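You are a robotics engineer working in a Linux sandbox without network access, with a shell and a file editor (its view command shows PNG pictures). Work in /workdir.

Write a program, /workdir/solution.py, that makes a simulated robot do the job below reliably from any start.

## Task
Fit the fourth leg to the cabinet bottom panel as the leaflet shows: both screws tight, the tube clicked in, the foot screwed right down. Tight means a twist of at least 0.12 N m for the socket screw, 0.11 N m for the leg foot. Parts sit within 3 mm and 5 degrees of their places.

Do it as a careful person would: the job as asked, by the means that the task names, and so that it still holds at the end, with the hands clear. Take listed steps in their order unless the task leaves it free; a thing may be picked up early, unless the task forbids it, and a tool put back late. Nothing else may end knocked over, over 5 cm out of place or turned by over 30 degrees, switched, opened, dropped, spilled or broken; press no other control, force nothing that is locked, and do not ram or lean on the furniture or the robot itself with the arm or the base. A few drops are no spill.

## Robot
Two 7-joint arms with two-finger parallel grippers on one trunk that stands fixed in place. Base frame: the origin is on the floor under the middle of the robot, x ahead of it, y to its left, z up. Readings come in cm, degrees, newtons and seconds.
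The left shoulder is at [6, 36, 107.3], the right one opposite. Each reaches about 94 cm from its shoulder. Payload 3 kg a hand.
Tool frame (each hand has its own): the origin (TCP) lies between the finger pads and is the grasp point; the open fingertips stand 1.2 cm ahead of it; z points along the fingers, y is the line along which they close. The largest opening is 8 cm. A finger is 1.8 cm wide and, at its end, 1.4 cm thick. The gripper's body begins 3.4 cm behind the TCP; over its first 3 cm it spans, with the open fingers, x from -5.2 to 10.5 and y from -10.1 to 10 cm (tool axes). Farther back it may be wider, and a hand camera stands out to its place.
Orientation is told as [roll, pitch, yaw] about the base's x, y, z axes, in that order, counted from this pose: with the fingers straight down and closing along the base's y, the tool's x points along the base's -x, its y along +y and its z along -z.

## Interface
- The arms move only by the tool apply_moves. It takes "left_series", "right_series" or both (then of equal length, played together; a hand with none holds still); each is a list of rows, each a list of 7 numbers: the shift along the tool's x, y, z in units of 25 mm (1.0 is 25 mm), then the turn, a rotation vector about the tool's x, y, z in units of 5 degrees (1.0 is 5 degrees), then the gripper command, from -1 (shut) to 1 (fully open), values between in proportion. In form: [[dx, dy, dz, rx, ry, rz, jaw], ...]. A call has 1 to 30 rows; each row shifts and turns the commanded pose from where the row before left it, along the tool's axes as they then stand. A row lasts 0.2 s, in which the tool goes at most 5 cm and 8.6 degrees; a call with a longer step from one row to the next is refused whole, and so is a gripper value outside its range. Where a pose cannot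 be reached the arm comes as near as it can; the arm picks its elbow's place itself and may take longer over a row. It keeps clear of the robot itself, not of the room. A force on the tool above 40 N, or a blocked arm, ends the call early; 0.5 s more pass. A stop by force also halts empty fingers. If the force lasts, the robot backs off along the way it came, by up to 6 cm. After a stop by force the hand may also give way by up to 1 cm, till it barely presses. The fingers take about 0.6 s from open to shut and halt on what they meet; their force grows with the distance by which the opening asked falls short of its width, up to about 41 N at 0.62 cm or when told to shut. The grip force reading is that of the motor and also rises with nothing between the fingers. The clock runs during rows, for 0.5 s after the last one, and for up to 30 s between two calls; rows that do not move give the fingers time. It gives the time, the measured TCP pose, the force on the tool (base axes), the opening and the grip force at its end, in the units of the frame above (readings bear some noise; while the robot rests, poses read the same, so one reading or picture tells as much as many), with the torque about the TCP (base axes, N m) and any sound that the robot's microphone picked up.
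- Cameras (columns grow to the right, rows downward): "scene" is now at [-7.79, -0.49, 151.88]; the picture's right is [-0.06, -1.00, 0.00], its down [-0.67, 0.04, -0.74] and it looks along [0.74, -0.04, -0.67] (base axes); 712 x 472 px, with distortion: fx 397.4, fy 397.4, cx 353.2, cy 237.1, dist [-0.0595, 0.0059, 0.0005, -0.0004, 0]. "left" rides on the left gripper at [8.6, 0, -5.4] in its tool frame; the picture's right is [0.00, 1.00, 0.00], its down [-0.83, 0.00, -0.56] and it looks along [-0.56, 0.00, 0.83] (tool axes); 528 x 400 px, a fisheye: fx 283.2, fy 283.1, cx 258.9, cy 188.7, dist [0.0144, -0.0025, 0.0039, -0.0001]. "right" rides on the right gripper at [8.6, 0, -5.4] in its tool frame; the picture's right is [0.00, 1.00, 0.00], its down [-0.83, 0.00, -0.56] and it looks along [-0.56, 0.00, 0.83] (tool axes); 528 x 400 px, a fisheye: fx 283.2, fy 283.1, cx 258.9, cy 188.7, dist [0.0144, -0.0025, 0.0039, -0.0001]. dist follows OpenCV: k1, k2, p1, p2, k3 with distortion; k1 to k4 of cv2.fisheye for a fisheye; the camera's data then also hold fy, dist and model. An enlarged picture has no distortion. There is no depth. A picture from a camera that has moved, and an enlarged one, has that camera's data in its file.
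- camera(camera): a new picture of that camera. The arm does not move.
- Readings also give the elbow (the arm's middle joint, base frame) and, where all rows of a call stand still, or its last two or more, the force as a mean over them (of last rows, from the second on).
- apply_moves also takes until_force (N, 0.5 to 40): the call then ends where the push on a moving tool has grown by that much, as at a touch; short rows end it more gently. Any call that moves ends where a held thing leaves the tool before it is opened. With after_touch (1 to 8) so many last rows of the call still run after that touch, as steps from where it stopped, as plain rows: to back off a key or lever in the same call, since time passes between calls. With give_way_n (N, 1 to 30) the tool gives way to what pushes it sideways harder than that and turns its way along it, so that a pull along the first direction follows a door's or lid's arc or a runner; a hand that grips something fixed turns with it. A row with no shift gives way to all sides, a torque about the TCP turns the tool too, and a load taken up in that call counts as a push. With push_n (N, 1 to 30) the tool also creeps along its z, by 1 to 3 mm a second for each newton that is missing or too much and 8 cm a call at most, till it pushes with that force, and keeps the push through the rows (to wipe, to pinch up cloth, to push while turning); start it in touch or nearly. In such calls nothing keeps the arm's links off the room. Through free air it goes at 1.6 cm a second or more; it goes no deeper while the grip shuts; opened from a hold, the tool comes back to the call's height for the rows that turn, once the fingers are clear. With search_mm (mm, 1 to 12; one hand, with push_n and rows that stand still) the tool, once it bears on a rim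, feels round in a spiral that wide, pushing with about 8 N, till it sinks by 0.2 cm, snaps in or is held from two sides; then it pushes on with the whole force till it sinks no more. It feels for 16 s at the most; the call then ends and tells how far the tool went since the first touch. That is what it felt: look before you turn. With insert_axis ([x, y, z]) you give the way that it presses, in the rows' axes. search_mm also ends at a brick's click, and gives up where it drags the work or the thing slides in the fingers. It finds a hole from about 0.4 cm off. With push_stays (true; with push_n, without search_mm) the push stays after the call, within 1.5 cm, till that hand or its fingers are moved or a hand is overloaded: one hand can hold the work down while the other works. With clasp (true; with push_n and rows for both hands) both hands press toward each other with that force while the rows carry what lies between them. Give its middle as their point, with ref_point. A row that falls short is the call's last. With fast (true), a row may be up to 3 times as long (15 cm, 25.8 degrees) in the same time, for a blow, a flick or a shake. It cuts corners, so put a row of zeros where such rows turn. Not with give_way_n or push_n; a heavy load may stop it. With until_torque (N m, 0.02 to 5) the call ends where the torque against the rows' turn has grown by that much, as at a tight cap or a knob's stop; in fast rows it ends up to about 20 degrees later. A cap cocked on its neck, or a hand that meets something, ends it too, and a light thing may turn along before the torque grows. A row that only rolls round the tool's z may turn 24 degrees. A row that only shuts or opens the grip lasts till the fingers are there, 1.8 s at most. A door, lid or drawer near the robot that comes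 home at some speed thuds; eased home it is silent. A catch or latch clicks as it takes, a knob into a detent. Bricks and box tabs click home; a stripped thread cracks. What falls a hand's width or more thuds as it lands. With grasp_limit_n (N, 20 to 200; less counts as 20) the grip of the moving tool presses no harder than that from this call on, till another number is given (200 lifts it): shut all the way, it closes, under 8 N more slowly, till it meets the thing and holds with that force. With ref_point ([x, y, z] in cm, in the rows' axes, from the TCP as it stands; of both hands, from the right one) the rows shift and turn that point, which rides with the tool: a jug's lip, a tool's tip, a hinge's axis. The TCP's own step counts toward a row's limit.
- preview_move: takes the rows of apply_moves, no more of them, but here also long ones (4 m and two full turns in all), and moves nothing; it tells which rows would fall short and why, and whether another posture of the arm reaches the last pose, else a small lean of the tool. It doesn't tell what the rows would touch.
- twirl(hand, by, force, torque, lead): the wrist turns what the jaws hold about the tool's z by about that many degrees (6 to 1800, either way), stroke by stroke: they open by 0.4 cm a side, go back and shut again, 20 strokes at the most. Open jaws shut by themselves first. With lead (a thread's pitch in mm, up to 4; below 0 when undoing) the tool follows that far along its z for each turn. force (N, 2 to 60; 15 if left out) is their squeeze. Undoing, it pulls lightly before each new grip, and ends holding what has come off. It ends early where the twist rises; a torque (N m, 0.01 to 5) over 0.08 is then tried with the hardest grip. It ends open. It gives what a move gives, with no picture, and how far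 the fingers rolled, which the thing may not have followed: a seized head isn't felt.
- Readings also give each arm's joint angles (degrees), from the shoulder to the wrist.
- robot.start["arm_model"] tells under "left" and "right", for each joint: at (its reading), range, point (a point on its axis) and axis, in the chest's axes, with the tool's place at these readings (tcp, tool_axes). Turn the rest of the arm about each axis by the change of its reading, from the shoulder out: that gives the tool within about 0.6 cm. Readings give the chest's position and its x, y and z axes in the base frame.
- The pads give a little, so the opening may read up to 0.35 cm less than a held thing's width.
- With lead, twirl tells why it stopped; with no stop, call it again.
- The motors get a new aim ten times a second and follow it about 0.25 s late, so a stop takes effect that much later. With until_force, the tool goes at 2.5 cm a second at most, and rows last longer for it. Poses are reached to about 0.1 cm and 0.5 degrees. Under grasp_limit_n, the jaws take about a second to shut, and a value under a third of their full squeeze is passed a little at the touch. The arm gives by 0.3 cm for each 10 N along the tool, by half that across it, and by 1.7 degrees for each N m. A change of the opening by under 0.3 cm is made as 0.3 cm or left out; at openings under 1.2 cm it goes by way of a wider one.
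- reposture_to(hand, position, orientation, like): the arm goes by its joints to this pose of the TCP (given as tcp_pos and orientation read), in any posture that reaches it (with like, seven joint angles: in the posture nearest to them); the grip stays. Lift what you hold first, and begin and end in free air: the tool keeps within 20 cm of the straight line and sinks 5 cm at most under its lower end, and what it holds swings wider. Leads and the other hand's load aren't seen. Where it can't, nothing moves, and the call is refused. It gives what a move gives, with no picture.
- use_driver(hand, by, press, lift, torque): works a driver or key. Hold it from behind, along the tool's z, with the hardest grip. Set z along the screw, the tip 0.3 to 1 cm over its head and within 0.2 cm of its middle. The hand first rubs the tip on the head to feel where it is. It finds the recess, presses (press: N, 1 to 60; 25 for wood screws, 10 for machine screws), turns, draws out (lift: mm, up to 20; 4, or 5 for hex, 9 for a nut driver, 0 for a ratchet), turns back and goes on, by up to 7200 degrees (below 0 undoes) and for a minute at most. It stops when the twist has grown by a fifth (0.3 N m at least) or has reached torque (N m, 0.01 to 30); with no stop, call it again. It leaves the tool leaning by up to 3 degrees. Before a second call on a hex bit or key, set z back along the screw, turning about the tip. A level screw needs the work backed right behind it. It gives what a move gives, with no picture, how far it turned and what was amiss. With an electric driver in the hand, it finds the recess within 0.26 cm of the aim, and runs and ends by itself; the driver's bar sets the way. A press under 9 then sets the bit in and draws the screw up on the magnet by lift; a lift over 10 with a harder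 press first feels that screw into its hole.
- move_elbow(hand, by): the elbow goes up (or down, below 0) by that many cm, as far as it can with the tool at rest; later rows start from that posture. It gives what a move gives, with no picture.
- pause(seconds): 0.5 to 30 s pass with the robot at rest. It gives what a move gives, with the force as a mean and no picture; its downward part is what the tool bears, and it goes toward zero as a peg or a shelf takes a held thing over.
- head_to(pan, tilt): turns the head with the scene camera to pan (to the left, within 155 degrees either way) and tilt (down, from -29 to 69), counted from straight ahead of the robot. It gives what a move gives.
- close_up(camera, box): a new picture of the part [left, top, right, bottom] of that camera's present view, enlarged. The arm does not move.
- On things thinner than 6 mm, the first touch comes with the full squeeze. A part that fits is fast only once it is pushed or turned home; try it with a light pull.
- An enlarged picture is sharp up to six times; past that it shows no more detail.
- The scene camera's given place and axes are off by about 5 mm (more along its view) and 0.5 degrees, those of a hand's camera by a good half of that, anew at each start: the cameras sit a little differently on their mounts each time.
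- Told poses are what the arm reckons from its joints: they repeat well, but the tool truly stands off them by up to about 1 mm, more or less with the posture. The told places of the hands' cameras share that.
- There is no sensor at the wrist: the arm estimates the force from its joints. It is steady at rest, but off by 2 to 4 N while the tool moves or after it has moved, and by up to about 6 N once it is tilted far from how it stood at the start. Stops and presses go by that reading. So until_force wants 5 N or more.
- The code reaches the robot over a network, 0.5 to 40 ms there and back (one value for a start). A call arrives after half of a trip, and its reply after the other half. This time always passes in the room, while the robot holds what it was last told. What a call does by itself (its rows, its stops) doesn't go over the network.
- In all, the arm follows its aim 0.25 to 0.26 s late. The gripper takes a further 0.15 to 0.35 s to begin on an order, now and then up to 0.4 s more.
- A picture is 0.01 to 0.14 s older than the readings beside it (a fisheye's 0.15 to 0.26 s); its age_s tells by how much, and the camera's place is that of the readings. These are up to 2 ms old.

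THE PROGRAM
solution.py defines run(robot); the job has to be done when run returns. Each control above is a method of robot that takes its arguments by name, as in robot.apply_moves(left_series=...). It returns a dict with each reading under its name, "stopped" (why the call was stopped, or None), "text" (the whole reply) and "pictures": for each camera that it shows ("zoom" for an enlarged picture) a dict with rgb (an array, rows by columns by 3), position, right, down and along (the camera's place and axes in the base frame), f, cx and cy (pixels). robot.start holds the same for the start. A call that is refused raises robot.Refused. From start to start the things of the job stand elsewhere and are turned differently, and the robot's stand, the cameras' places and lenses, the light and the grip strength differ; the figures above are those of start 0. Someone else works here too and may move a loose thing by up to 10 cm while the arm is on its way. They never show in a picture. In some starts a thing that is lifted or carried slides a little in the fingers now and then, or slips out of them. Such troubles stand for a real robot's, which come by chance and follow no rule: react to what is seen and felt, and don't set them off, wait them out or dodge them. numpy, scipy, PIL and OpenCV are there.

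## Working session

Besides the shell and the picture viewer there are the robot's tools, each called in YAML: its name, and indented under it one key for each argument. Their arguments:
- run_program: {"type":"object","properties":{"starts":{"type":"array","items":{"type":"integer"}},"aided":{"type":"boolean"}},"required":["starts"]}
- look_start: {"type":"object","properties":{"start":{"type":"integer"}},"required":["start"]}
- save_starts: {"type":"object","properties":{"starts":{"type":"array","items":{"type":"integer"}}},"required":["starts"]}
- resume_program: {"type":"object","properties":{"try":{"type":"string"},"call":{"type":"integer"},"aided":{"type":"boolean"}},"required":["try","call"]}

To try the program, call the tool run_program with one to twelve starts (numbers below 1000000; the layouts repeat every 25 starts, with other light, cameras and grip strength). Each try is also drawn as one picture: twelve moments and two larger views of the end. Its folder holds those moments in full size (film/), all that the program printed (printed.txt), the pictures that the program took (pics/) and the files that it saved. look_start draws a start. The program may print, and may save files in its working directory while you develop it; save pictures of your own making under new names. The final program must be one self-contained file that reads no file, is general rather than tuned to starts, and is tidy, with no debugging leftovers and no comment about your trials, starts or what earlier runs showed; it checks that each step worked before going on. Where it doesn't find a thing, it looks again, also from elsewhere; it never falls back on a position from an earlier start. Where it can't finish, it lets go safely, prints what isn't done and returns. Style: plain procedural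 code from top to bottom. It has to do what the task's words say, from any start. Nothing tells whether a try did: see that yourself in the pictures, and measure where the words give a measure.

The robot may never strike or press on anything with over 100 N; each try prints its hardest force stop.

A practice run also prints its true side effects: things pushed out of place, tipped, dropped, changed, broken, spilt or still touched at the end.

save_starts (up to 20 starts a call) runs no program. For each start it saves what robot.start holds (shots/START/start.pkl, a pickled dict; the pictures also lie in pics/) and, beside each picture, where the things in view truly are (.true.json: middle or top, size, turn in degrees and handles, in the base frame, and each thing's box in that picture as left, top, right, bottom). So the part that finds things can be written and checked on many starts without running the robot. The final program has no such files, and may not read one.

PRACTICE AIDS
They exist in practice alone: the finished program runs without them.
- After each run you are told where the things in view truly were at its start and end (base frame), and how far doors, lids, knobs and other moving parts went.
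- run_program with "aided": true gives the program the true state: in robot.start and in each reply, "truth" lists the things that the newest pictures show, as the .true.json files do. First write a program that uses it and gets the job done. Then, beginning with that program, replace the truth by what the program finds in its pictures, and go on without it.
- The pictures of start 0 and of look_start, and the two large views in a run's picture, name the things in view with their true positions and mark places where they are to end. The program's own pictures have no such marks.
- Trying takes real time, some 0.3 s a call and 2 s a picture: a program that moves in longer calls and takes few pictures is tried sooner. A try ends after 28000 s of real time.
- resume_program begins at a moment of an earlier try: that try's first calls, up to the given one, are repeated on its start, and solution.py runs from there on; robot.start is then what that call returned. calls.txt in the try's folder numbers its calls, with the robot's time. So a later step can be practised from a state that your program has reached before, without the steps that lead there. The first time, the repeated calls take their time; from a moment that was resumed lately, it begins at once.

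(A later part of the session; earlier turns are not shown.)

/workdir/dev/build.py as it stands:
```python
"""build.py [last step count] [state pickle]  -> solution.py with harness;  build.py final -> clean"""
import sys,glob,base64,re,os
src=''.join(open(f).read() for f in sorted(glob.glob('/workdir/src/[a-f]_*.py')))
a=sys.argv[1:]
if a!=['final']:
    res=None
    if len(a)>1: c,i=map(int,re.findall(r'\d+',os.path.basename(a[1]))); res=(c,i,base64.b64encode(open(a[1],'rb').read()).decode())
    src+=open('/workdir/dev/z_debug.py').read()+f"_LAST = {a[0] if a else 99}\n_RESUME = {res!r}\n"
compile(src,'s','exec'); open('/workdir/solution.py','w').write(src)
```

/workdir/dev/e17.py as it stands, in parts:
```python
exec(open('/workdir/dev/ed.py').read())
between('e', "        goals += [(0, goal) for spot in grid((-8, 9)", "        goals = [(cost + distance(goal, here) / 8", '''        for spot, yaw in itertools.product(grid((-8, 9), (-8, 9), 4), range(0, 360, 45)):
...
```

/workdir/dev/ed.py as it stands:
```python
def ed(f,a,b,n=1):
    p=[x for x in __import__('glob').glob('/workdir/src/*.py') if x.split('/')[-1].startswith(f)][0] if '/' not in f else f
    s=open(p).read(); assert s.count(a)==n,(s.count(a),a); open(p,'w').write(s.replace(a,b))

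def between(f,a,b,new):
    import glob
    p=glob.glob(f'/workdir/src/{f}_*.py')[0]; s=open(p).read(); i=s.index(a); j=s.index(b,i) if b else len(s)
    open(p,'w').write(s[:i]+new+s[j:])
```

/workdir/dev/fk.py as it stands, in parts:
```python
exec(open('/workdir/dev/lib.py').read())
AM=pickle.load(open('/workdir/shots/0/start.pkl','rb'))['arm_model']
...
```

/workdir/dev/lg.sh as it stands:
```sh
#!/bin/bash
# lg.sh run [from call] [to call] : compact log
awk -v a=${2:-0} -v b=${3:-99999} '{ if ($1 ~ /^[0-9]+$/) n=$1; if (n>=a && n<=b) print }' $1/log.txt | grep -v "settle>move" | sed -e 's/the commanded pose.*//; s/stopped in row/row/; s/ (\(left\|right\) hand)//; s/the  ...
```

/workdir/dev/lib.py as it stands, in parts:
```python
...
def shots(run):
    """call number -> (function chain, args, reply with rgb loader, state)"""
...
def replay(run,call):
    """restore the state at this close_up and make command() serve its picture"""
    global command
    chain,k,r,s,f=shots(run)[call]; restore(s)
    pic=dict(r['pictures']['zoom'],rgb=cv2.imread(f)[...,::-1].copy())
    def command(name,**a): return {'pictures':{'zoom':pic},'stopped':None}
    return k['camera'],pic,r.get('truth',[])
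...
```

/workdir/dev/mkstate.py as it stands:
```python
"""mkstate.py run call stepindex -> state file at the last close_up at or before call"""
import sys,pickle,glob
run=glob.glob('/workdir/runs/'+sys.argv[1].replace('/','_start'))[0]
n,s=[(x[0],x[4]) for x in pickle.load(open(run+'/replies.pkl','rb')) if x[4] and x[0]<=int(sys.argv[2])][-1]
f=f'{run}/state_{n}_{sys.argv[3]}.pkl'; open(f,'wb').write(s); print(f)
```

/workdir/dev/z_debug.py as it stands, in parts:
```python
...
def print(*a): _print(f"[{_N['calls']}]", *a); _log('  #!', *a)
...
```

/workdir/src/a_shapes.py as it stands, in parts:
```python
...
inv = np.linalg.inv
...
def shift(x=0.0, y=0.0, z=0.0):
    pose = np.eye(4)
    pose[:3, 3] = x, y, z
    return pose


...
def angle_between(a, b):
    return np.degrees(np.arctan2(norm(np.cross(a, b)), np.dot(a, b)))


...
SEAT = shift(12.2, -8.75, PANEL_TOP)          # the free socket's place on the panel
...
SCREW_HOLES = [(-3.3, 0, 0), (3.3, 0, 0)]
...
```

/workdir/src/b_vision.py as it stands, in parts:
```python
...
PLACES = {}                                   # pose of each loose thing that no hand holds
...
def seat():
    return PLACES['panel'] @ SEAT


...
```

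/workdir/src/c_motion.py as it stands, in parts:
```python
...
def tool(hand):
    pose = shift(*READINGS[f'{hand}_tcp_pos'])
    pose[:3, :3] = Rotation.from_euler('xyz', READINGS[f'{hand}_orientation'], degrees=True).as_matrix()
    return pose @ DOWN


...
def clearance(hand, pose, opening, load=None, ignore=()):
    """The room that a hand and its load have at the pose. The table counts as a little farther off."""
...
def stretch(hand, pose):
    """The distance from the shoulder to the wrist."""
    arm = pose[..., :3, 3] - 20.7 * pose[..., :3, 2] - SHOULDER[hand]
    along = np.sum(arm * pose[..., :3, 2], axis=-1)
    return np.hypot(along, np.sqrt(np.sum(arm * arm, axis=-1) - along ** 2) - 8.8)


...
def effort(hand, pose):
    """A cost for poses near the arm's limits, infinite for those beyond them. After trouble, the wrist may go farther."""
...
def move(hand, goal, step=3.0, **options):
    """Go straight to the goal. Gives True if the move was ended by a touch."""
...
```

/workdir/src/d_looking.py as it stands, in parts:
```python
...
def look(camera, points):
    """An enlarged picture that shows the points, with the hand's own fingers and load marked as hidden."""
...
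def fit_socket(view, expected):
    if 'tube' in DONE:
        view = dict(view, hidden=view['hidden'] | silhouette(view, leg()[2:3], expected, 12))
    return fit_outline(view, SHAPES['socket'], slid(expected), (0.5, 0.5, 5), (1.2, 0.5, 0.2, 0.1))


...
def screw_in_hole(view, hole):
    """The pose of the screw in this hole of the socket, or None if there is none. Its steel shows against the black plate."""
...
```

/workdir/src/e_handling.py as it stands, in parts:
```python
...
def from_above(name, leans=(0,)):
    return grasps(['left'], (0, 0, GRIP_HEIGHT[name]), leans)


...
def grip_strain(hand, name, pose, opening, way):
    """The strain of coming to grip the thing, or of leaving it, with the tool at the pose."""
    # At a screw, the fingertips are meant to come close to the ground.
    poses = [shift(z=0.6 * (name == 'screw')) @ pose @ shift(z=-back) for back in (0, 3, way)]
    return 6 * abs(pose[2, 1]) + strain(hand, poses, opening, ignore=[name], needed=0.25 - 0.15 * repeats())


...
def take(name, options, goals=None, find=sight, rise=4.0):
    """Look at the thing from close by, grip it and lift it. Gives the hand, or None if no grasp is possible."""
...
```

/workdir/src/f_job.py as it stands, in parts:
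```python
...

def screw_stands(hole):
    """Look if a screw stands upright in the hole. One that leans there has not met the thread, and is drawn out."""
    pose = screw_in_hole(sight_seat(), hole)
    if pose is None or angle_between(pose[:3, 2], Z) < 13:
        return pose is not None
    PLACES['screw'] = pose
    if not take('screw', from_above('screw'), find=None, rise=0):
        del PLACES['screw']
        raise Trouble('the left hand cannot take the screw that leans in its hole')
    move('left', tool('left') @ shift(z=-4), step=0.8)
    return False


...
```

```bash
cd /workdir; python3 dev/build.py 8 runs/069_start234/state_183_6.pkl
```

```text
(no output)
```

resume_program:
  try: "069_start234"
  call: 183
  aided: true

```text
start 234: the program ran to its end; ended at 400 s after 117 calls; force stops 0; side effects: none; picture: runs/070_start234/film.png
truly, at the start (base frame, cm): cabinet bottom panel middle [82.6, 17.6, 80.1], turned 82.0 degrees; leg socket middle [72.5, -11.8, 77.8], turned -100.0 degrees; leg tube middle [77.9, -22.0, 75.7], turned -53.0 degrees; leg foot middle [60.4, -17.6, 76.0], turned 50.0 degrees; cross screwdriver middle [60.9, 28.4, 75.5], turned -98.0 degrees; leg parts block middle [71.4, -17.7, 75.5], turned -100.0 degrees; electric cross screwdriver middle [89.4, -14.0, 89.9], turned -90.0 degrees; way bar (green end pushed in: it drives in; red: o middle [88.9, -14.0, 84.8], slid to 0.5 (shut -0.5, open 0.5); screw block middle [80.9, -9.9, 75.5], turned -93.0 degrees; electric cross screwdriver shaft middle [89.5, -14.0, 79.5], turned to 0.0 degrees (shut 0.0, open 360.0); tool block middle [89.5, -14.0, 77.5], turned -90.0 degrees
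truly, at the end (base frame, cm): cabinet bottom panel middle [71.1, 28.0, 80.1], turned 83.0 degrees; leg socket middle [81.5, 38.8, 76.7], turned -97.0 degrees; socket screw middle [82.0, 42.4, 76.8], turned 25.0 degrees; socket screw middle [81.1, 35.5, 75.7], turned 137.0 degrees; leg tube middle [77.9, -22.0, 75.7], turned -53.0 degrees; leg foot middle [60.4, -17.6, 76.0], turned 50.0 degrees; cross screwdriver middle [59.1, 59.9, 75.5], turned -99.0 degrees
truly, parts that move: way bar (green end pushed in: it drives in; red: o slides from -5 (shut) to 5 (open) mm: 5 at the start, 5 to 5 on the way, 5 at the end; electric cross screwdriver shaft turns from 0 (shut) to 360 (open) degrees: 0 at the start, -2368.8 to 0 on the way, -2368.8 at the end
[238] Trouble: the second screw no longer stands in its hole
[274] Trouble: the left hand cannot take the screw that leans in its hole
[282] Trouble: the left hand cannot take the screw that leans in its hole
[290] Trouble: the left hand cannot take the screw that leans in its hole
[298] Trouble: the left hand cannot take the screw that leans in its hole
[300] Not done: drive the screws
```

```bash
cd /workdir; W=185 dev/lg.sh runs/070_start234 262 278 | grep -v "outline share" | cut -c1-200; cat > /tmp/s.py <<'E'
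exec(open('/workdir/dev/lib.py').read())
S=shots('070/234')
c=[c for c in S if 'screw_stands' in S[c][0]][0]
cam,pic,truth=replay('070/234',c)
view=look('left',np.array([seat()[:3,3]]))
pose,share=fit_socket(view,seat()); PLACES['panel']=pose@inv(SEAT)
p=screw_in_hole(view,SCREW_HOLES[1]); print(c,p,angle_between(p[:3,2],Z))
PLACES['screw']=p
for cost,hand,g in from_above('screw'):
    t=p@g
    print(round(t[2,1],2),round(stretch('left',t),1),round(effort('left',t),1),[round(clearance('left',shift(z=.6)@t@shift(z=-b),3.1,None,['screw']),2) for b in (0,3,10)],grip_strain('left','screw',t,3.1,10))
E
python3 /tmp/s.py
```

```text
263 t350 return_driver>touch_down>move R [ 88.42 -14. 92.59] [ 0 -62 -1] F[ 0 1 -3] w4.19 j[ 12 -113 17 111]
264 t351 return_driver>touch_down>move R [ 88.38 -14.01 92.6 ] [ 0 -62 -1] F[ 1 1 -2] w4.19 j[ 12 -114 17 112]
265 t353 drive_screws>return_driver>move R [ 88.33 -13.96 89.21] [ 0 -62 -1] F[1 1 5] w4.19 j[ 12 -118 17 116]
266 t355 return_driver>release>set_opening R [ 88.33 -13.96 89.22] [ 0 -62 -1] F[2 2 2] w7.99 j[ 12 -118 17 116]
267 t356 return_driver>release>move R [ 83.03 -13.86 91.74] [ 0 -62 -1] F[0 2 1] w7.99 j[ 30 -129 28 118]
269 t361 return_driver>park>travel R [ 39.94 -55.1 103.7 ] [ 0 0 -1] F[1 1 0] w7.99 j[ 31 18 58 -43]
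270 t362 return_driver>park>reposture reposture_to R [ 39.99 -55.01 104.01] [ 0 0 -1] F[1 1 1] w7.99 j[ 1 0 56 -29]
272 t366 sight_seat>go_to_any>travel L [80.41 34.38 87.03] [ 0 0 -105] F[-2 0 1] w7.99 j[ 14 -13 57 -97]
274 t367 screw_stands>sight_seat>look close_up
 # seat [81.49 38.86 75.9 ] 82.70 socket err [-0.01 0.06 0.05] tilt 0.0/0 yaw -0.3
 #! Trouble: the left hand cannot take the screw that leans in its hole
275 t370 recover>move L [80.42 34.29 91.85] [ 0 0 -105] F[0 0 2] w7.99 j[ 15 -12 62 -98]
277 t373 survey>park>travel L [ 39.96 54.78 104.03] [ 0 0 -105] F[ 0 -1 1] w7.99 j[ 5 3 56 -136]
278 t373 recover>survey>look close_up
274 [[ 0.1  -0.99  0.08 81.85]
 [ 0.84  0.13  0.53 41.97]
 [-0.54  0.02  0.84 75.86]
 [ 0.    0.    0.    1.  ]] 32.37862443153658
0.02 72.0 inf [np.float64(0.75), np.float64(2.98), 3.0] inf
0.15 72.0 inf [np.float64(0.61), np.float64(2.99), 3.0] inf
0.28 72.0 inf [np.float64(0.48), 3.0, 3.0] inf
0.39 72.0 inf [np.float64(0.21), 3.0, 3.0] inf
0.47 72.0 inf [np.float64(0.04), np.float64(3.0), 3.0] inf
0.52 72.0 inf [np.float64(0.09), 3.0, 3.0] inf
0.54 72.0 inf [np.float64(0.03), 3.0, 3.0] inf
0.51 72.0 inf [np.float64(0.09), np.float64(2.98), 3.0] inf
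0.46 72.0 inf [np.float64(0.07), np.float64(2.97), 3.0] inf
0.37 72.0 inf [np.float64(0.26), np.float64(2.98), 3.0] inf
0.25 72.0 inf [np.float64(0.55), np.float64(2.98), 3.0] inf
0.12 72.0 inf [np.float64(0.65), np.float64(2.97), 3.0] inf
-0.02 72.0 inf [np.float64(0.75), np.float64(2.98), 3.0] inf
-0.15 72.0 inf [np.float64(0.61), np.float64(2.99), 3.0] inf
-0.28 72.0 inf [np.float64(0.48), 3.0, 3.0] inf
-0.39 72.0 inf [np.float64(0.21), 3.0, 3.0] inf
-0.47 72.0 inf [np.float64(0.04), np.float64(3.0), 3.0] inf
-0.52 72.0 inf [np.float64(0.09), 3.0, 3.0] inf
-0.54 72.0 inf [np.float64(0.03), 3.0, 3.0] inf
-0.51 72.0 inf [np.float64(0.09), np.float64(2.98), 3.0] inf
-0.46 72.0 inf [np.float64(0.07), np.float64(2.97), 3.0] inf
-0.37 72.0 inf [np.float64(0.26), np.float64(2.98), 3.0] inf
-0.25 72.0 inf [np.float64(0.55), np.float64(2.98), 3.0] inf
-0.12 72.0 inf [np.float64(0.65), np.float64(2.97), 3.0] inf
```

```bash
cd /workdir; python3 - <<'E'
exec(open('/workdir/dev/ed.py').read())
ed('f',"""    if not take('screw', from_above('screw'), find=None, rise=0):""","""    if not take('screw', from_above('screw', (0, 10, -10, 20, -20)), find=None, rise=0):""")
ed('f',"""    move('left', tool('left') @ shift(z=-4), step=0.8)
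    return False""","""    move('left', shift(*4 * pose[:3, 2]) @ tool('left'), step=0.8)
    return False""")
E
python3 dev/build.py 8 runs/069_start234/state_183_6.pkl
```

```text
(no output)
```

resume_program:
  try: "069_start234"
  call: 183
  aided: true

```text
start 234: the program ran to its end; ended at 539 s after 205 calls; force stops 0; side effects: none; picture: runs/071_start234/film.png
truly, at the start (base frame, cm): cabinet bottom panel middle [82.6, 17.6, 80.1], turned 82.0 degrees; leg socket middle [72.5, -11.8, 77.8], turned -100.0 degrees; leg tube middle [77.9, -22.0, 75.7], turned -53.0 degrees; leg foot middle [60.4, -17.6, 76.0], turned 50.0 degrees; cross screwdriver middle [60.9, 28.4, 75.5], turned -98.0 degrees; leg parts block middle [71.4, -17.7, 75.5], turned -100.0 degrees; electric cross screwdriver middle [89.4, -14.0, 89.9], turned -90.0 degrees; way bar (green end pushed in: it drives in; red: o middle [88.9, -14.0, 84.8], slid to 0.5 (shut -0.5, open 0.5); screw block middle [80.9, -9.9, 75.5], turned -93.0 degrees; electric cross screwdriver shaft middle [89.5, -14.0, 79.5], turned to 0.0 degrees (shut 0.0, open 360.0); tool block middle [89.5, -14.0, 77.5], turned -90.0 degrees
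truly, at the end (base frame, cm): cabinet bottom panel middle [71.0, 28.1, 80.1], turned 83.0 degrees; leg socket middle [81.5, 38.9, 76.7], turned -97.0 degrees; socket screw middle [81.9, 42.1, 75.7], turned 88.0 degrees; socket screw middle [81.0, 35.6, 75.7], turned 137.0 degrees; leg tube middle [77.9, -22.0, 75.7], turned -53.0 degrees; leg foot middle [60.4, -17.6, 76.0], turned 50.0 degrees; cross screwdriver middle [59.1, 59.9, 75.5], turned -99.0 degrees
truly, parts that move: way bar (green end pushed in: it drives in; red: o slides from -5 (shut) to 5 (open) mm: 5 at the start, 5 to 5 on the way, 5 at the end; electric cross screwdriver shaft turns from 0 (shut) to 360 (open) degrees: 0 at the start, -5125.5 to 0 on the way, -5125.5 at the end
[240] Trouble: the second screw no longer stands in its hole
[388] The leg is fitted.
```

```bash
cd /workdir; W=150 dev/lg.sh runs/068_start229 318 345 | grep -v "outline share" | cut -c1-170; W=150 dev/lg.sh runs/068_start225 195 225 | grep -v "outline share" | cut -c1-170; python3 dev/build.py 9 $(python3 dev/mkstate.py 068/229 326 8 | tee /dev/stderr)
```

```text
318 t503 hand_over>park>travel R [ 39.98 -54.86 104.28] [ 0 0 -90] F[ 3 -1 -1] w5.21 j[-29 -16 58 74]
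320 t506 sight_seat>go_to_any>travel L [80.65 18.83 87.83] [ 0 0 45] F[ 0 -2 0] w3.2 j[-2 1 61 57]
322 t507 click_tube>sight_seat>look close_up
 # seat [77.19 15.39 75.9 ] -82.57 socket err [-0.01 -0.01 0.05] tilt 0.0/0 yaw 0.4
324 t509 show_load>go_to_any>travel L [82.96 26.38 85.13] [ 0 0 60] F[ 0 -2 -1] w3.2 j[-5 5 61 65]
326 t510 measure_load>show_load>look close_up
 # load [-0.33 -0. 1.69] [-0.06 0. -1. ] tube err [-0.16 -0.25 0.31] tilt 3.3/8 yaw -14.8
328 t511 lower_into>go_over>travel L [77. 15.08 86.41] [ 0 -3 48] F[ 0 -2 0] w3.2 j[-4 0 53 65]
331 t518 click_tube>lower_into>move L [76.84 15.02 82.34] [ 0 -4 48] F[ 0 -1 1] w3.2 j[-4 0 49 65] |stopped: row 22: TOUCH; 
332 t522 click_tube>press_home L [76.82 15.02 82.28] [ 0 -4 48] F[-1 -2 3] w3.2 j[-4 0 49 66] |stopped: row 18: TOUCH; 
333 t525 click_tube>move L [76.89 15.13 87.13] [ 0 -4 47] F[ 0 -1 -1] w3.2 j[-4 0 53 65]
 #! Trouble: the tube did not click in
334 t526 recover>move L [76.94 15.11 92.14] [ 0 -4 47] F[ 0 -2 0] w3.2 j[-4 0 58 65]
336 t531 set_down>go_over>travel L [59.87 -4.87 81.38] [ 0 -3 0] F[ 1 -2 0] w3.2 j[ 6 -10 38 44]
337 t533 stand_tube_down>set_down>move L [59.89 -4.85 79.87] [ 0 -3 0] F[ 1 -2 1] w3.2 j[ 6 -10 37 44] |stopped: row 6: TOUCH; 
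338 t534 set_down>release>set_opening L [59.89 -4.85 79.87] [ 0 -3 0] F[ 0 -2 0] w5.21 j[ 6 -10 37 44]
339 t535 set_down>release>move L [59.49 -4.79 85.83] [ 0 -4 0] F[ 0 -3 0] w5.21 j[ 7 -10 41 44]
341 t540 take>park>travel L [ 40.2 54.98 104.02] [0 0 0] F[ 0 -1 0] w5.21 j[-21 -12 57 -20]
343 t543 take_anyhow>take>travel R [ 60.32 -13.65 85.09] [ 0 60 -90] F[ 1 -2 0] w5.21 j[-19 87 68 35]
345 t544 take>sight>look close_up
 # seen tube err [ 0.02 -0.03 0.05] tilt 180.0/0 yaw 3.0
195 t222 take>lift_off>move L [64.04 -6.74 82.71] [ 0 0 -26] F[ 0 1 -1] w1.01 j[-10 10 49 5]
197 t223 sight_seat>go_to_any>travel L [77.57 5.76 86.95] [ 0 0 -60] F[-1 1 1] w1.01 j[ -5 4 64 -38]
199 t224 set_screws>sight_seat>look close_up
 # seat [75.1 10.27 75.9 ] -81.99 socket err [-0.1 -0.03 0.05] tilt 0.0/0 yaw 0.0
201 t227 show_load>go_to_any>travel L [82.23 25.78 80.45] [ 0 0 -90] F[0 1 1] w1.01 j[ -2 2 56 -83]
203 t228 measure_load>show_load>look close_up
 # load [-0.01 0.06 2.46] [ 0. -0.02 -1. ] screw err [-0.03 -0.11 -0.02] tilt 1.1/2 yaw -30.1
205 t230 lower_into>go_over>travel L [74.56 13.63 80.74] [ -1 0 -82] F[0 0 0] w1.01 j[ -1 2 49 -66]
207 t232 set_screws>lower_into>move L [74.58 13.54 78.29] [ -1 0 -82] F[0 0 2] w1.01 j[ -1 2 48 -65] |stopped: row 7: TOUCH; 
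208 t234 set_screws>feel_screw>set_opening L [74.59 13.53 78.3 ] [ -1 0 -82] F[0 0 2] w2.21 j[ -2 2 48 -65]
209 t234 set_screws>feel_screw>move L [74.67 13.59 78.25] [ 0 0 -82] F[0 1 1] w2.21 j[ -2 2 46 -65]
210 t236 set_screws>feel_screw>set_opening L [74.62 13.55 78.28] [ 0 0 -82] F[-4 2 2] w1.01 j[ -2 2 46 -65]
211 t237 set_screws>feel_screw>set_opening L [74.63 13.55 78.29] [ 0 0 -82] F[0 1 1] w2.21 j[ -2 2 46 -65]
212 t238 set_screws>feel_screw>move L [74.7 13.56 84.31] [ 0 0 -82] F[-2 1 -2] w2.21 j[ -1 1 50 -64]
 # felt True
214 t240 take_screw>take>travel L [59.49 -4.41 88.79] [ 0 0 -25] F[-1 0 0] w3.1 j[-9 6 48 8]
216 t241 sight_screw>sight>look close_up
 # seen parts block err [ 0.05 -0. 0. ] tilt 0.0/0 yaw 0.4
 # seen screw block err [-0.08 -0.02 0. ] tilt 0.0/0 yaw 0.3
218 t244 find_fallen_screw>go_to_any>travel L [63.98 -6.57 94.01] [ 0 0 -75] F[-1 1 0] w3.1 j[ -1 1 60 -40]
220 t245 stand_fallen_screw>find_fallen_screw>look close_up
 # spot 0.21 [58.52 1.36 76.1 ] 0 screw err [-16.18 -12.24 -1.85] tilt 180.0/0 yaw 54.0 [([74.7, 13.6, 76.9], 0), ([69.0, -23.3, 75.0], 180)]
222 t246 find_fallen_screw>go_to_any>travel L [59.29 -1.51 84.08] [ 0 0 -75] F[0 1 0] w3.1 j[ -1 0 41 -40]
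224 t248 find_fallen_screw>sight_fallen_screw>look close_up
 # spot 0 [([74.7, 13.6, 76.9], 0), ([69.0, -23.3, 75.0], 180)]/workdir/runs/068_start229/state_326_8.pkl
```

resume_program:
  try: "068_start229"
  call: 326
  aided: true

```text
start 229: the program ran to its end; ended at 541 s after 23 calls; force stops 0; side effects: none; picture: runs/072_start229/film.png
truly, at the start (base frame, cm): cabinet bottom panel middle [84.6, 28.5, 80.1], turned -83.0 degrees; leg socket middle [68.3, -10.3, 77.8], turned -89.0 degrees; socket screw middle [77.4, -0.2, 77.2], turned 87.0 degrees; socket screw middle [77.2, -5.2, 77.2], turned 87.0 degrees; leg tube middle [85.7, -25.8, 75.7], turned -127.0 degrees; leg foot middle [59.5, -24.4, 76.0], turned -19.0 degrees; leg parts block middle [68.4, -16.3, 75.5], turned -89.0 degrees; electric cross screwdriver middle [89.4, -14.0, 89.9], turned -90.0 degrees; cross screwdriver middle [62.1, 17.7, 75.5], turned -84.0 degrees; way bar (green end pushed in: it drives in; red: o middle [88.9, -14.0, 84.8], slid to 0.5 (shut -0.5, open 0.5); screw block middle [77.3, -2.7, 75.5], turned -93.0 degrees; electric cross screwdriver shaft middle [89.5, -14.0, 79.5], turned to 0.0 degrees (shut 0.0, open 360.0); tool block middle [89.5, -14.0, 77.5], turned -90.0 degrees
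truly, at the end (base frame, cm): cabinet bottom panel middle [84.6, 28.5, 80.1], turned -83.0 degrees; leg socket middle [77.2, 15.4, 76.7], turned -83.0 degrees; socket screw middle [77.6, 12.2, 75.7], turned 156.0 degrees; socket screw middle [76.8, 18.7, 75.7], turned 172.0 degrees; leg tube middle [77.2, 15.4, 80.2], turned -115.0 degrees; leg foot middle [59.5, -24.4, 76.0], turned -19.0 degrees
truly, parts that move: way bar (green end pushed in: it drives in; red: o slides from -5 (shut) to 5 (open) mm: 5 at the start, 5 to 5 on the way, 5 at the end; electric cross screwdriver shaft turns from 0 (shut) to 360 (open) degrees: 0 at the start, -5197 to 0 on the way, -5197 at the end
[349] The leg is fitted.
```

```bash
cd /workdir; W=150 dev/lg.sh runs/072_start229 326 400 | grep -v "outline share" | cut -c1-170 | head -50;  python3 dev/build.py 6 $(python3 dev/mkstate.py 068/225 216 4 | tee /dev/stderr)
```

```text
328 t511 sight_seat>go_to_any>travel L [79.76 19.71 87.75] [ 0 0 60] F[ 0 -1 0] w3.2 j[-4 4 60 70]
330 t512 click_tube>sight_seat>look close_up
 # seat [77.19 15.4 75.9 ] -82.58 socket err [-0.01 -0. 0.05] tilt 0.0/0 yaw 0.4
332 t513 show_load>go_to_any>travel L [83. 26.27 85.19] [ 0 0 60] F[ 0 -2 0] w3.2 j[-5 5 61 66]
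334 t514 measure_load>show_load>look close_up
 # load [-0.33 0. 1.7 ] [-0.06 0. -1. ] tube err [-0.16 -0.28 0.3 ] tilt 3.5/8 yaw -15.6
336 t516 lower_into>go_over>travel L [76.88 15.15 86.39] [ 0 -4 47] F[ 2 -1 0] w3.2 j[-4 0 53 65]
339 t522 click_tube>lower_into>move L [76.85 15.02 82.36] [ 0 -4 47] F[-1 -1 3] w3.2 j[-4 0 49 65] |stopped: row 22: TOUCH; 
340 t526 click_tube>press_home L [76.84 15.02 82.33] [ 0 -4 48] F[-2 -2 4] w3.2 j[-4 0 48 66] |stopped: row 17: TOUCH; 
341 t528 click_tube>grip_tube_straight>set_opening L [76.84 15.11 82.13] [ 0 -3 47] F[-1 -2 -1] w5.21 j[-4 0 48 65]
343 t529 grip_tube_straight>grip>move L [77.17 15.41 82.23] [ 0 0 48] F[-1 -1 1] w5.21 j[-2 2 51 63]
344 t531 grip_tube_straight>grip>set_opening L [77.17 15.4 82.23] [ 0 0 48] F[ 0 -1 1] w3.23 j[-2 2 51 63]
345 t535 click_tube>press_home L [77.22 15.42 82.08] [ 0 0 48] F[-1 -1 3] w3.23 j[-2 2 51 63] |stopped: row 17: TOUCH; 
346 t536 click_tube>release>set_opening L [77.21 15.42 81.94] [ 0 0 48] F[ 0 -1 1] w5.21 j[-2 2 51 63]
347 t537 click_tube>release>move L [77.17 15.4 87.99] [ 0 0 48] F[ 0 -1 0] w5.21 j[-3 2 56 63]
349 t541 park>travel L [ 40.07 54.99 104.09] [ 0 0 48] F[ 0 -2 -1] w5.21 j[-21 -11 57 27]
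 #! The leg is fitted./workdir/runs/068_start225/state_216_4.pkl
```

resume_program:
  try: "068_start225"
  call: 216
  aided: true

```text
start 225: the program ran to its end; ended at 452 s after 169 calls; force stops 0; side effects: none; picture: runs/073_start225/film.png
truly, at the start (base frame, cm): cabinet bottom panel middle [84.4, 20.9, 80.1], turned -82.0 degrees; leg socket middle [64.5, -19.5, 77.8], turned -91.0 degrees; socket screw middle [73.1, -15.9, 77.2], turned 121.0 degrees; socket screw middle [75.7, -20.2, 77.2], turned 121.0 degrees; leg tube middle [88.7, -39.9, 75.7], turned 27.0 degrees; leg foot middle [64.4, -39.0, 75.9], turned -167.0 degrees; leg parts block middle [64.5, -25.5, 75.5], turned -91.0 degrees; screw block middle [74.4, -18.1, 75.5], turned -59.0 degrees; electric cross screwdriver middle [89.4, -24.0, 89.9], turned -90.0 degrees; way bar (green end pushed in: it drives in; red: o middle [88.9, -24.0, 84.8], slid to 0.5 (shut -0.5, open 0.5); cross screwdriver middle [63.6, 10.7, 75.5], turned -87.0 degrees; electric cross screwdriver shaft middle [89.5, -24.0, 79.5], turned to 0.0 degrees (shut 0.0, open 360.0); tool block middle [89.5, -24.0, 77.5], turned -90.0 degrees
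truly, at the end (base frame, cm): cabinet bottom panel middle [82.5, 23.4, 80.1], turned -82.0 degrees; leg socket middle [75.2, 10.3, 76.7], turned -82.0 degrees; socket screw middle [74.7, 13.6, 76.9], turned 126.0 degrees; socket screw middle [75.6, 7.0, 76.9], turned 100.0 degrees; leg tube middle [88.7, -39.9, 75.7], turned 27.0 degrees; leg foot middle [64.4, -39.0, 75.9], turned -167.0 degrees
truly, parts that move: way bar (green end pushed in: it drives in; red: o slides from -5 (shut) to 5 (open) mm: 5 at the start, 5 to 5 on the way, 5 at the end; electric cross screwdriver shaft turns from 0 (shut) to 360 (open) degrees: 0 at the start, 0 to 0 on the way, 0 at the end
[385] The leg is fitted.
```

```bash
cd /workdir; cp -r src dev/src_074; python3 dev/build.py 99
```

```text
(no output)
```

run_program:
  starts: [235,236,237,238,239,240,241,242,243,244,245,246]
  aided: true

```text
start 235: the program ran to its end; ended at 622 s after 386 calls; force stops 0; side effects: none; picture: runs/074_start235/film.png
truly, at the start (base frame, cm): cabinet bottom panel middle [84.2, 32.4, 80.1], turned -88.0 degrees; leg socket middle [67.9, -5.1, 77.8], turned -95.0 degrees; socket screw middle [78.2, 0.6, 77.2], turned 82.0 degrees; socket screw middle [77.5, -4.3, 77.2], turned 82.0 degrees; leg tube middle [81.2, -27.5, 75.7], turned -17.0 degrees; leg foot middle [72.3, -15.9, 75.8], turned -34.0 degrees; electric cross screwdriver middle [89.4, -9.0, 89.9], turned -90.0 degrees; cross screwdriver middle [60.6, 26.6, 75.5], turned -87.0 degrees; leg parts block middle [67.4, -11.1, 75.5], turned -95.0 degrees; way bar (green end pushed in: it drives in; red: o middle [88.9, -9.0, 84.8], slid to 0.5 (shut -0.5, open 0.5); screw block middle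 [77.8, -1.8, 75.5], turned -98.0 degrees; electric cross screwdriver shaft middle [89.5, -9.0, 79.5], turned to 0.0 degrees (shut 0.0, open 360.0); tool block middle [89.5, -9.0, 77.5], turned -90.0 degrees
truly, at the end (base frame, cm): cabinet bottom panel middle [84.2, 32.5, 80.1], turned -88.0 degrees; leg socket middle [75.6, 20.2, 76.7], turned -88.0 degrees; socket screw middle [75.7, 16.9, 75.7], turned 170.0 degrees; socket screw middle [75.5, 23.5, 75.7], turned 173.0 degrees; leg tube middle [75.6, 20.2, 80.2], turned -129.0 degrees; leg foot middle [75.6, 20.2, 84.2], turned -25.0 degrees; cross screwdriver middle [60.6, 26.6, 75.5], turned -87.0 degrees
truly, parts that move: way bar (green end pushed in: it drives in; red: o slides from -5 (shut) to 5 (open) mm: 5 at the start, 5 to 5 on the way, 5 at the end; electric cross screwdriver shaft turns from 0 (shut) to 360 (open) degrees: 0 at the start, -4978.6 to 0 on the way, -4978.6 at the end
[386] The leg is fitted.

start 236: the program ran to its end; ended at 705 s after 413 calls; force stops 0; side effects: none; picture: runs/074_start236/film.png
truly, at the start (base frame, cm): cabinet bottom panel middle [82.2, 23.6, 80.1], turned -85.0 degrees; leg socket middle [68.2, -12.5, 77.8], turned -102.0 degrees; socket screw middle [79.9, -6.5, 77.2], turned 72.0 degrees; socket screw middle [78.4, -11.3, 77.2], turned 72.0 degrees; leg tube middle [83.0, -27.2, 75.7], turned -94.0 degrees; leg foot middle [71.6, -29.4, 75.8], turned -23.0 degrees; cross screwdriver middle [61.6, 26.5, 75.5], turned -95.0 degrees; leg parts block middle [67.0, -18.4, 75.5], turned -102.0 degrees; electric cross screwdriver middle [89.4, -14.0, 89.9], turned -90.0 degrees; way bar (green end pushed in: it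 drives in; red: o middle [88.9, -14.0, 84.8], slid to 0.5 (shut -0.5, open 0.5); screw block middle [79.1, -8.9, 75.5], turned -108.0 degrees; electric cross screwdriver shaft middle [89.5, -14.0, 79.5], turned to 0.0 degrees (shut 0.0, open 360.0); tool block middle [89.5, -14.0, 77.5], turned -90.0 degrees
truly, at the end (base frame, cm): cabinet bottom panel middle [82.2, 23.6, 80.1], turned -85.0 degrees; leg socket middle [74.4, 10.9, 76.7], turned -85.0 degrees; socket screw middle [74.7, 7.5, 75.7], turned 155.0 degrees; socket screw middle [74.1, 14.1, 75.7], turned -135.0 degrees; leg tube middle [74.4, 10.9, 80.2], turned -74.0 degrees; leg foot middle [74.4, 10.9, 84.2], turned -31.0 degrees
truly, parts that move: way bar (green end pushed in: it drives in; red: o slides from -5 (shut) to 5 (open) mm: 5 at the start, 5 to 5 on the way, 5 at the end; electric cross screwdriver shaft turns from 0 (shut) to 360 (open) degrees: 0 at the start, -5011.9 to 0 on the way, -5011.9 at the end
[413] The leg is fitted.

start 237: the program ran to its end; ended at 647 s after 382 calls; force stops 0; side effects: none; picture: runs/074_start237/film.png
truly, at the start (base frame, cm): cabinet bottom panel middle [83.4, 22.9, 80.1], turned -99.0 degrees; leg socket middle [64.2, -12.7, 77.8], turned -102.0 degrees; socket screw middle [77.0, -8.5, 77.2], turned 77.0 degrees; leg tube middle [79.5, -18.9, 75.7], turned 38.0 degrees; leg foot middle [75.4, -27.3, 76.0], turned -168.0 degrees; cross screwdriver middle [60.8, 31.8, 75.5], turned -80.0 degrees; leg parts block middle [62.9, -18.6, 75.5], turned -102.0 degrees; electric cross screwdriver middle [89.4, -14.0, 89.9], turned -90.0 degrees; screw block middle [77.6, -6.1, 75.5], turned -103.0 degrees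; way bar (green end pushed in: it drives in; red: o middle [88.9, -14.0, 84.8], slid to 0.5 (shut -0.5, open 0.5); tool block middle [89.5, -14.0, 77.5], turned -90.0 degrees
truly, at the end (base frame, cm): cabinet bottom panel middle [83.5, 23.0, 80.1], turned -99.0 degrees; leg socket middle [72.8, 12.5, 76.7], turned -99.0 degrees; socket screw middle [73.3, 15.7, 75.7], turned 132.0 degrees; leg tube middle [72.8, 12.5, 80.2], turned -59.0 degrees; leg foot middle [72.8, 12.5, 84.2], turned -160.0 degrees; cross screwdriver middle [60.8, 31.8, 75.5], turned -80.0 degrees
truly, parts that move: way bar (green end pushed in: it drives in; red: o slides from -5 (shut) to 5 (open) mm: 5 at the start, 5 to 5 on the way, 5 at the end; electric cross screwdriver shaft turns from 0 (shut) to 360 (open) degrees: 0 at the start, -5116.4 to 0 on the way, -5116.4 at the end
[382] The leg is fitted.

start 238: the program ran to its end; ended at 633 s after 382 calls; force stops 0; side effects: none; picture: runs/074_start238/film.png
truly, at the start (base frame, cm): cabinet bottom panel middle [83.8, 24.2, 80.1], turned -80.0 degrees; leg socket middle [64.3, -4.6, 77.8], turned -100.0 degrees; socket screw middle [76.7, -1.3, 77.2], turned 78.0 degrees; socket screw middle [75.6, -6.2, 77.2], turned 78.0 degrees; leg tube middle [79.1, -28.4, 75.7], turned 25.0 degrees; leg foot middle [58.0, -13.0, 76.1], turned -63.0 degrees; cross screwdriver middle [62.1, 19.7, 75.5], turned -94.0 degrees; leg parts block middle [63.2, -10.5, 75.5], turned -100.0 degrees; electric cross screwdriver middle [89.4, -14.0, 89.9], turned -90.0 degrees; screw block middle [76.1, -3.7, 75.5], turned -102.0 degrees; way bar (green end pushed in: it drives in; red: o middle [88.9, -14.0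, 84.8], slid to 0.5 (shut -0.5, open 0.5); electric cross screwdriver shaft middle [89.5, -14.0, 79.5], turned to 0.0 degrees (shut 0.0, open 360.0)
truly, at the end (base frame, cm): cabinet bottom panel middle [83.8, 24.3, 80.1], turned -80.0 degrees; leg socket middle [77.1, 10.9, 76.7], turned -80.0 degrees; socket screw middle [77.7, 7.6, 75.7], turned 121.0 degrees; socket screw middle [76.5, 14.1, 75.7], turned 155.0 degrees; leg tube middle [77.1, 10.9, 80.2], turned -130.0 degrees; leg foot middle [77.1, 10.9, 84.2], turned -8.0 degrees
truly, parts that move: way bar (green end pushed in: it drives in; red: o slides from -5 (shut) to 5 (open) mm: 5 at the start, 5 to 5 on the way, 5 at the end; electric cross screwdriver shaft turns from 0 (shut) to 360 (open) degrees: 0 at the start, -5039.9 to 0 on the way, -5039.9 at the end
[382] The leg is fitted.

start 239: the program ran to its end; ended at 887 s after 521 calls; force stops 0; side effects: none; picture: runs/074_start239/film.png
truly, at the start (base frame, cm): cabinet bottom panel middle [83.7, 18.2, 80.1], turned -86.0 degrees; leg socket middle [62.0, -12.5, 77.8], turned -69.0 degrees; socket screw middle [78.3, -7.1, 77.2], turned 81.0 degrees; socket screw middle [77.4, -12.0, 77.2], turned 81.0 degrees; leg tube middle [76.6, -23.5, 75.7], turned -143.0 degrees; leg foot middle [64.1, -32.0, 76.0], turned 17.0 degrees; cross screwdriver middle [60.9, 20.4, 75.5], turned -86.0 degrees; leg parts block middle [64.1, -18.1, 75.5], turned -69.0 degrees; screw block middle [77.9, -9.6, 75.5], turned -99.0 degrees; electric cross screwdriver middle [89.4, -14.0, 89.9], turned -90.0 degrees; way bar (green end pushed in: it drives in; red: o middle [88.9, -14.0, 84.8], slid to 0.5 (shut -0.5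, open 0.5)
truly, at the end (base frame, cm): cabinet bottom panel middle [83.2, 18.1, 80.1], turned -86.0 degrees; leg socket middle [75.1, 5.5, 76.7], turned 94.0 degrees; socket screw middle [75.4, 2.1, 75.7], turned -139.0 degrees; socket screw middle [74.9, 8.7, 75.7], turned 131.0 degrees; leg tube middle [75.1, 5.5, 80.2], turned -11.0 degrees; leg foot middle [75.1, 5.5, 84.2], turned 22.0 degrees
truly, parts that move: way bar (green end pushed in: it drives in; red: o slides from -5 (shut) to 5 (open) mm: 5 at the start, 5 to 5 on the way, 5 at the end; electric cross screwdriver shaft turns from 0 (shut) to 360 (open) degrees: 0 at the start, -5241.4 to 0 on the way, -5241.4 at the end
[313] Trouble: the tube slipped out of the right hand
[395] Trouble: the foot slipped out of the right hand
[424] Trouble: the foot does not keep its place
[521] The leg is fitted.

start 240: the program ran to its end; ended at 749 s after 452 calls; force stops 0; side effects: none; picture: runs/074_start240/film.png
truly, at the start (base frame, cm): cabinet bottom panel middle [82.0, 24.9, 80.1], turned 91.0 degrees; leg socket middle [68.9, -6.3, 77.8], turned -94.0 degrees; socket screw middle [79.7, -2.5, 77.2], turned 78.0 degrees; socket screw middle [78.7, -7.4, 77.2], turned 78.0 degrees; leg tube middle [80.7, -15.8, 77.7], turned 59.0 degrees; leg foot middle [72.9, -19.9, 75.8], turned -156.0 degrees; cross screwdriver middle [59.1, 30.1, 75.5], turned -92.0 degrees; leg parts block middle [68.4, -12.3, 75.5], turned -94.0 degrees; electric cross screwdriver middle [89.4, -14.0, 89.9], turned -90.0 degrees; way bar (green end pushed in: it drives in; red: o middle [88.9, -14.0, 84.8], slid to 0.5 (shut -0.5, open 0.5); screw block middle [79.2, -4.9, 75.5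], turned -102.0 degrees
truly, at the end (base frame, cm): cabinet bottom panel middle [83.2, 24.4, 80.1], turned 90.0 degrees; leg socket middle [92.2, 36.4, 76.7], turned -90.0 degrees; socket screw middle [92.2, 39.6, 75.7], turned 169.0 degrees; socket screw middle [92.2, 33.0, 75.7], turned 149.0 degrees; leg tube middle [92.2, 36.4, 80.2], turned 25.0 degrees; leg foot middle [92.2, 36.4, 84.2], turned -127.0 degrees; cross screwdriver middle [59.3, 30.4, 75.5], turned -94.0 degrees
truly, parts that move: way bar (green end pushed in: it drives in; red: o slides from -5 (shut) to 5 (open) mm: 5 at the start, 5 to 5 on the way, 5 at the end; electric cross screwdriver shaft turns from 0 (shut) to 360 (open) degrees: 0 at the start, -5174.5 to 0 on the way, -5174.5 at the end
[452] The leg is fitted.

start 241: the program ran to its end; ended at 738 s after 459 calls; force stops 0; side effects: none; picture: runs/074_start241/film.png
truly, at the start (base frame, cm): cabinet bottom panel middle [84.4, 19.3, 80.1], turned 99.0 degrees; leg socket middle [64.8, -12.1, 77.8], turned -100.0 degrees; socket screw middle [80.6, -7.3, 77.2], turned 116.0 degrees; socket screw middle [82.8, -11.8, 77.2], turned 116.0 degrees; leg tube middle [80.5, -41.6, 75.7], turned 145.0 degrees; leg foot middle [69.4, -42.4, 76.0], turned 93.0 degrees; leg parts block middle [63.8, -18.1, 75.5], turned -100.0 degrees; cross screwdriver middle [61.8, 9.4, 75.5], turned -91.0 degrees; electric cross screwdriver middle [89.4, -24.0, 89.9], turned -90.0 degrees; way bar (green end pushed in: it drives in; red: o middle [88.9, -24.0, 84.8], slid to 0.5 (shut -0.5, open 0.5)
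truly, at the end (base frame, cm): cabinet bottom panel middle [84.5, 19.7, 80.1], turned 100.0 degrees; leg socket middle [91.2, 33.0, 76.7], turned -80.0 degrees; socket screw middle [90.6, 36.3, 75.7], turned 145.0 degrees; socket screw middle [91.8, 29.8, 75.7], turned 160.0 degrees; leg tube middle [91.2, 33.0, 80.2], turned -88.0 degrees; leg foot middle [91.2, 33.0, 84.2], turned 79.0 degrees
truly, parts that move: way bar (green end pushed in: it drives in; red: o slides from -5 (shut) to 5 (open) mm: 5 at the start, 5 to 5 on the way, 5 at the end; electric cross screwdriver shaft turns from 0 (shut) to 360 (open) degrees: 0 at the start, -4982.1 to 0 on the way, -4982.1 at the end
[459] The leg is fitted.

start 242: the program ran to its end; ended at 696 s after 407 calls; force stops 0; side effects: none; picture: runs/074_start242/film.png
truly, at the start (base frame, cm): cabinet bottom panel middle [82.1, 17.4, 80.1], turned -97.0 degrees; leg socket middle [67.6, -19.6, 77.8], turned -103.0 degrees; socket screw middle [79.5, -11.2, 77.2], turned 100.0 degrees; socket screw middle [80.4, -16.2, 77.2], turned 100.0 degrees; leg tube middle [82.6, -31.2, 75.7], turned 169.0 degrees; leg foot middle [64.7, -39.2, 75.8], turned 25.0 degrees; cross screwdriver middle [61.6, 22.0, 75.5], turned -96.0 degrees; leg parts block middle [66.2, -25.5, 75.5], turned -103.0 degrees; electric cross screwdriver middle [89.4, -19.0, 89.9], turned -90.0 degrees; screw block middle [79.9, -13.7, 75.5], turned -80.0 degrees; way bar (green end pushed in: it drives in; red: o middle [88.9, -19.0, 84.8], slid to 0.5 (shut -0.5, open 0.5)
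truly, at the end (base frame, cm): cabinet bottom panel middle [82.0, 17.4, 80.1], turned -97.0 degrees; leg socket middle [71.6, 6.5, 76.7], turned -97.0 degrees; socket screw middle [71.3, 3.3, 75.7], turned 167.0 degrees; socket screw middle [72.1, 9.8, 75.7], turned 140.0 degrees; leg tube middle [71.6, 6.5, 80.2], turned -163.0 degrees; leg foot middle [71.6, 6.5, 84.2], turned 93.0 degrees
truly, parts that move: way bar (green end pushed in: it drives in; red: o slides from -5 (shut) to 5 (open) mm: 5 at the start, 5 to 5 on the way, 5 at the end; electric cross screwdriver shaft turns from 0 (shut) to 360 (open) degrees: 0 at the start, -5297.2 to 0 on the way, -5297.2 at the end
[258] Trouble: the tube has been moved
[407] The leg is fitted.

start 243: the program ran to its end; ended at 907 s after 579 calls; force stops 0; side effects: none; picture: runs/074_start243/film.png
truly, at the start (base frame, cm): cabinet bottom panel middle [84.0, 18.5, 80.1], turned -100.0 degrees; leg socket middle [62.2, -9.7, 77.8], turned -80.0 degrees; socket screw middle [74.7, -11.6, 77.2], turned 91.0 degrees; leg tube middle [72.5, -26.3, 75.7], turned -129.0 degrees; leg foot middle [66.2, -29.1, 76.0], turned 83.0 degrees; leg parts block middle [63.2, -15.6, 75.5], turned -80.0 degrees; cross screwdriver middle [60.3, 20.6, 75.5], turned -87.0 degrees; screw block middle [74.6, -9.1, 75.5], turned -89.0 degrees; electric cross screwdriver middle [89.4, -19.0, 89.9], turned -90.0 degrees
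truly, at the end (base frame, cm): cabinet bottom panel middle [84.1, 18.5, 80.1], turned -100.0 degrees; leg socket middle [73.2, 8.2, 76.7], turned -100.0 degrees; socket screw middle [72.6, 4.9, 75.7], turned 164.0 degrees; socket screw middle [73.7, 11.5, 75.7], turned 164.0 degrees; leg tube middle [73.2, 8.3, 80.2], turned 135.0 degrees; leg foot middle [73.2, 8.3, 84.2], turned -46.0 degrees
truly, parts that move: way bar (green end pushed in: it drives in; red: o slides from -5 (shut) to 5 (open) mm: 5 at the start, 5 to 5 on the way, 5 at the end; electric cross screwdriver shaft turns from 0 (shut) to 360 (open) degrees: 0 at the start, -5029 to 0 on the way, -5029 at the end
[514] Trouble: the foot is not screwed right down
[579] The leg is fitted.

start 244: the program ran to its end; ended at 732 s after 443 calls; force stops 0; side effects: none; picture: runs/074_start244/film.png
truly, at the start (base frame, cm): cabinet bottom panel middle [83.3, 22.6, 80.1], turned 80.0 degrees; leg socket middle [69.0, -11.0, 77.8], turned -90.0 degrees; socket screw middle [78.2, -3.1, 77.2], turned 83.0 degrees; socket screw middle [77.6, -8.1, 77.2], turned 83.0 degrees; leg tube middle [79.9, -16.1, 75.7], turned -30.0 degrees; leg foot middle [61.0, -28.4, 76.0], turned -122.0 degrees; leg parts block middle [69.0, -17.0, 75.5], turned -90.0 degrees; electric cross screwdriver middle [89.4, -14.0, 89.9], turned -90.0 degrees; way bar (green end pushed in: it drives in; red: o middle [88.9, -14.0, 84.8], slid to 0.5 (shut -0.5, open 0.5); screw block middle [77.9, -5.6, 75.5], turned -97.0 degrees; cross screwdriver middle [62.3, 36.3, 75.5], turned -92.0 degrees; electric cross screwdriver shaft middle [89.5, -14.0, 79.5], turned to 0.0 degrees (shut 0.0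, open 360.0); tool block middle [89.5, -14.0, 77.5], turned -90.0 degrees
truly, at the end (base frame, cm): cabinet bottom panel middle [83.2, 23.0, 80.1], turned 80.0 degrees; leg socket middle [94.1, 33.3, 76.7], turned -100.0 degrees; socket screw middle [94.7, 36.6, 75.7], turned 124.0 degrees; socket screw middle [93.6, 30.1, 75.7], turned 136.0 degrees; leg tube middle [94.1, 33.3, 80.2], turned -90.0 degrees; leg foot middle [94.1, 33.3, 84.2], turned -122.0 degrees; cross screwdriver middle [62.4, 36.2, 75.5], turned -93.0 degrees
truly, parts that move: way bar (green end pushed in: it drives in; red: o slides from -5 (shut) to 5 (open) mm: 5 at the start, 5 to 5 on the way, 5 at the end; electric cross screwdriver shaft turns from 0 (shut) to 360 (open) degrees: 0 at the start, -4824.1 to 0 on the way, -4824.1 at the end
[443] The leg is fitted.

start 245: the program ran to its end; ended at 618 s after 379 calls; force stops 0; side effects: none; picture: runs/074_start245/film.png
truly, at the start (base frame, cm): cabinet bottom panel middle [83.9, 28.4, 80.1], turned -93.0 degrees; leg socket middle [65.1, -3.1, 77.8], turned -94.0 degrees; socket screw middle [78.5, 3.8, 77.2], turned 86.0 degrees; socket screw middle [78.2, -1.2, 77.2], turned 86.0 degrees; leg tube middle [79.5, -10.3, 75.7], turned 23.0 degrees; leg foot middle [58.3, -21.0, 75.8], turned 85.0 degrees; cross screwdriver middle [60.4, 33.1, 75.5], turned -90.0 degrees
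truly, at the end (base frame, cm): cabinet bottom panel middle [83.9, 28.3, 80.1], turned -93.0 degrees; leg socket middle [74.2, 16.9, 76.7], turned -93.0 degrees; socket screw middle [74.0, 13.6, 75.7], turned 166.0 degrees; socket screw middle [74.4, 20.2, 75.7], turned 161.0 degrees; leg tube middle [74.2, 16.9, 80.2], turned -62.0 degrees; leg foot middle [74.2, 16.9, 84.2], turned 78.0 degrees; cross screwdriver middle [60.4, 33.1, 75.5], turned -90.0 degrees
truly, parts that move: way bar (green end pushed in: it drives in; red: o slides from -5 (shut) to 5 (open) mm: 5 at the start, 5 to 5 on the way, 5 at the end; electric cross screwdriver shaft turns from 0 (shut) to 360 (open) degrees: 0 at the start, -5056 to 0 on the way, -5056 at the end
[379] The leg is fitted.

start 246: the program ran to its end; ended at 653 s after 385 calls; force stops 0; side effects: none; picture: runs/074_start246/film.png
truly, at the start (base frame, cm): cabinet bottom panel middle [84.1, 30.2, 80.1], turned -89.0 degrees; leg socket middle [67.9, -5.7, 77.8], turned -87.0 degrees; socket screw middle [81.1, 6.1, 77.2], turned 70.0 degrees; socket screw middle [79.4, 1.4, 77.2], turned 70.0 degrees; leg tube middle [80.1, -15.7, 75.7], turned -63.0 degrees; leg foot middle [62.0, -18.1, 75.9], turned -64.0 degrees; cross screwdriver middle [62.9, 41.1, 75.5], turned -100.0 degrees; electric cross screwdriver middle [89.4, -9.0, 89.9], turned -90.0 degrees; leg parts block middle [68.2, -11.7, 75.5], turned -87.0 degrees; way bar (green end pushed in: it drives in; red: o middle [88.9, -9.0, 84.8], slid to 0.5 (shut -0.5, open 0.5); electric cross screwdriver shaft middle [89.5, -9.0, 79.5], turned to 0.0 degrees (shut 0.0, open 360.0); tool block middle [89.5, -9.0, 77.5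], turned -90.0 degrees; screw block middle [80.2, 3.7, 75.5], turned -110.0 degrees
truly, at the end (base frame, cm): cabinet bottom panel middle [84.1, 30.3, 80.1], turned -89.0 degrees; leg socket middle [75.3, 18.2, 76.7], turned -90.0 degrees; socket screw middle [75.3, 14.9, 75.7], turned 149.0 degrees; socket screw middle [75.2, 21.5, 75.7], turned 150.0 degrees; leg tube middle [75.3, 18.2, 80.2], turned -10.0 degrees; leg foot middle [75.3, 18.2, 84.2], turned -27.0 degrees; cross screwdriver middle [62.9, 41.1, 75.5], turned -100.0 degrees
truly, parts that move: way bar (green end pushed in: it drives in; red: o slides from -5 (shut) to 5 (open) mm: 5 at the start, 5 to 5 on the way, 5 at the end; electric cross screwdriver shaft turns from 0 (shut) to 360 (open) degrees: 0 at the start, -5150.8 to 0 on the way, -5150.8 at the end
[271] Trouble: the tube slipped out of the right hand
[385] The leg is fitted.
```

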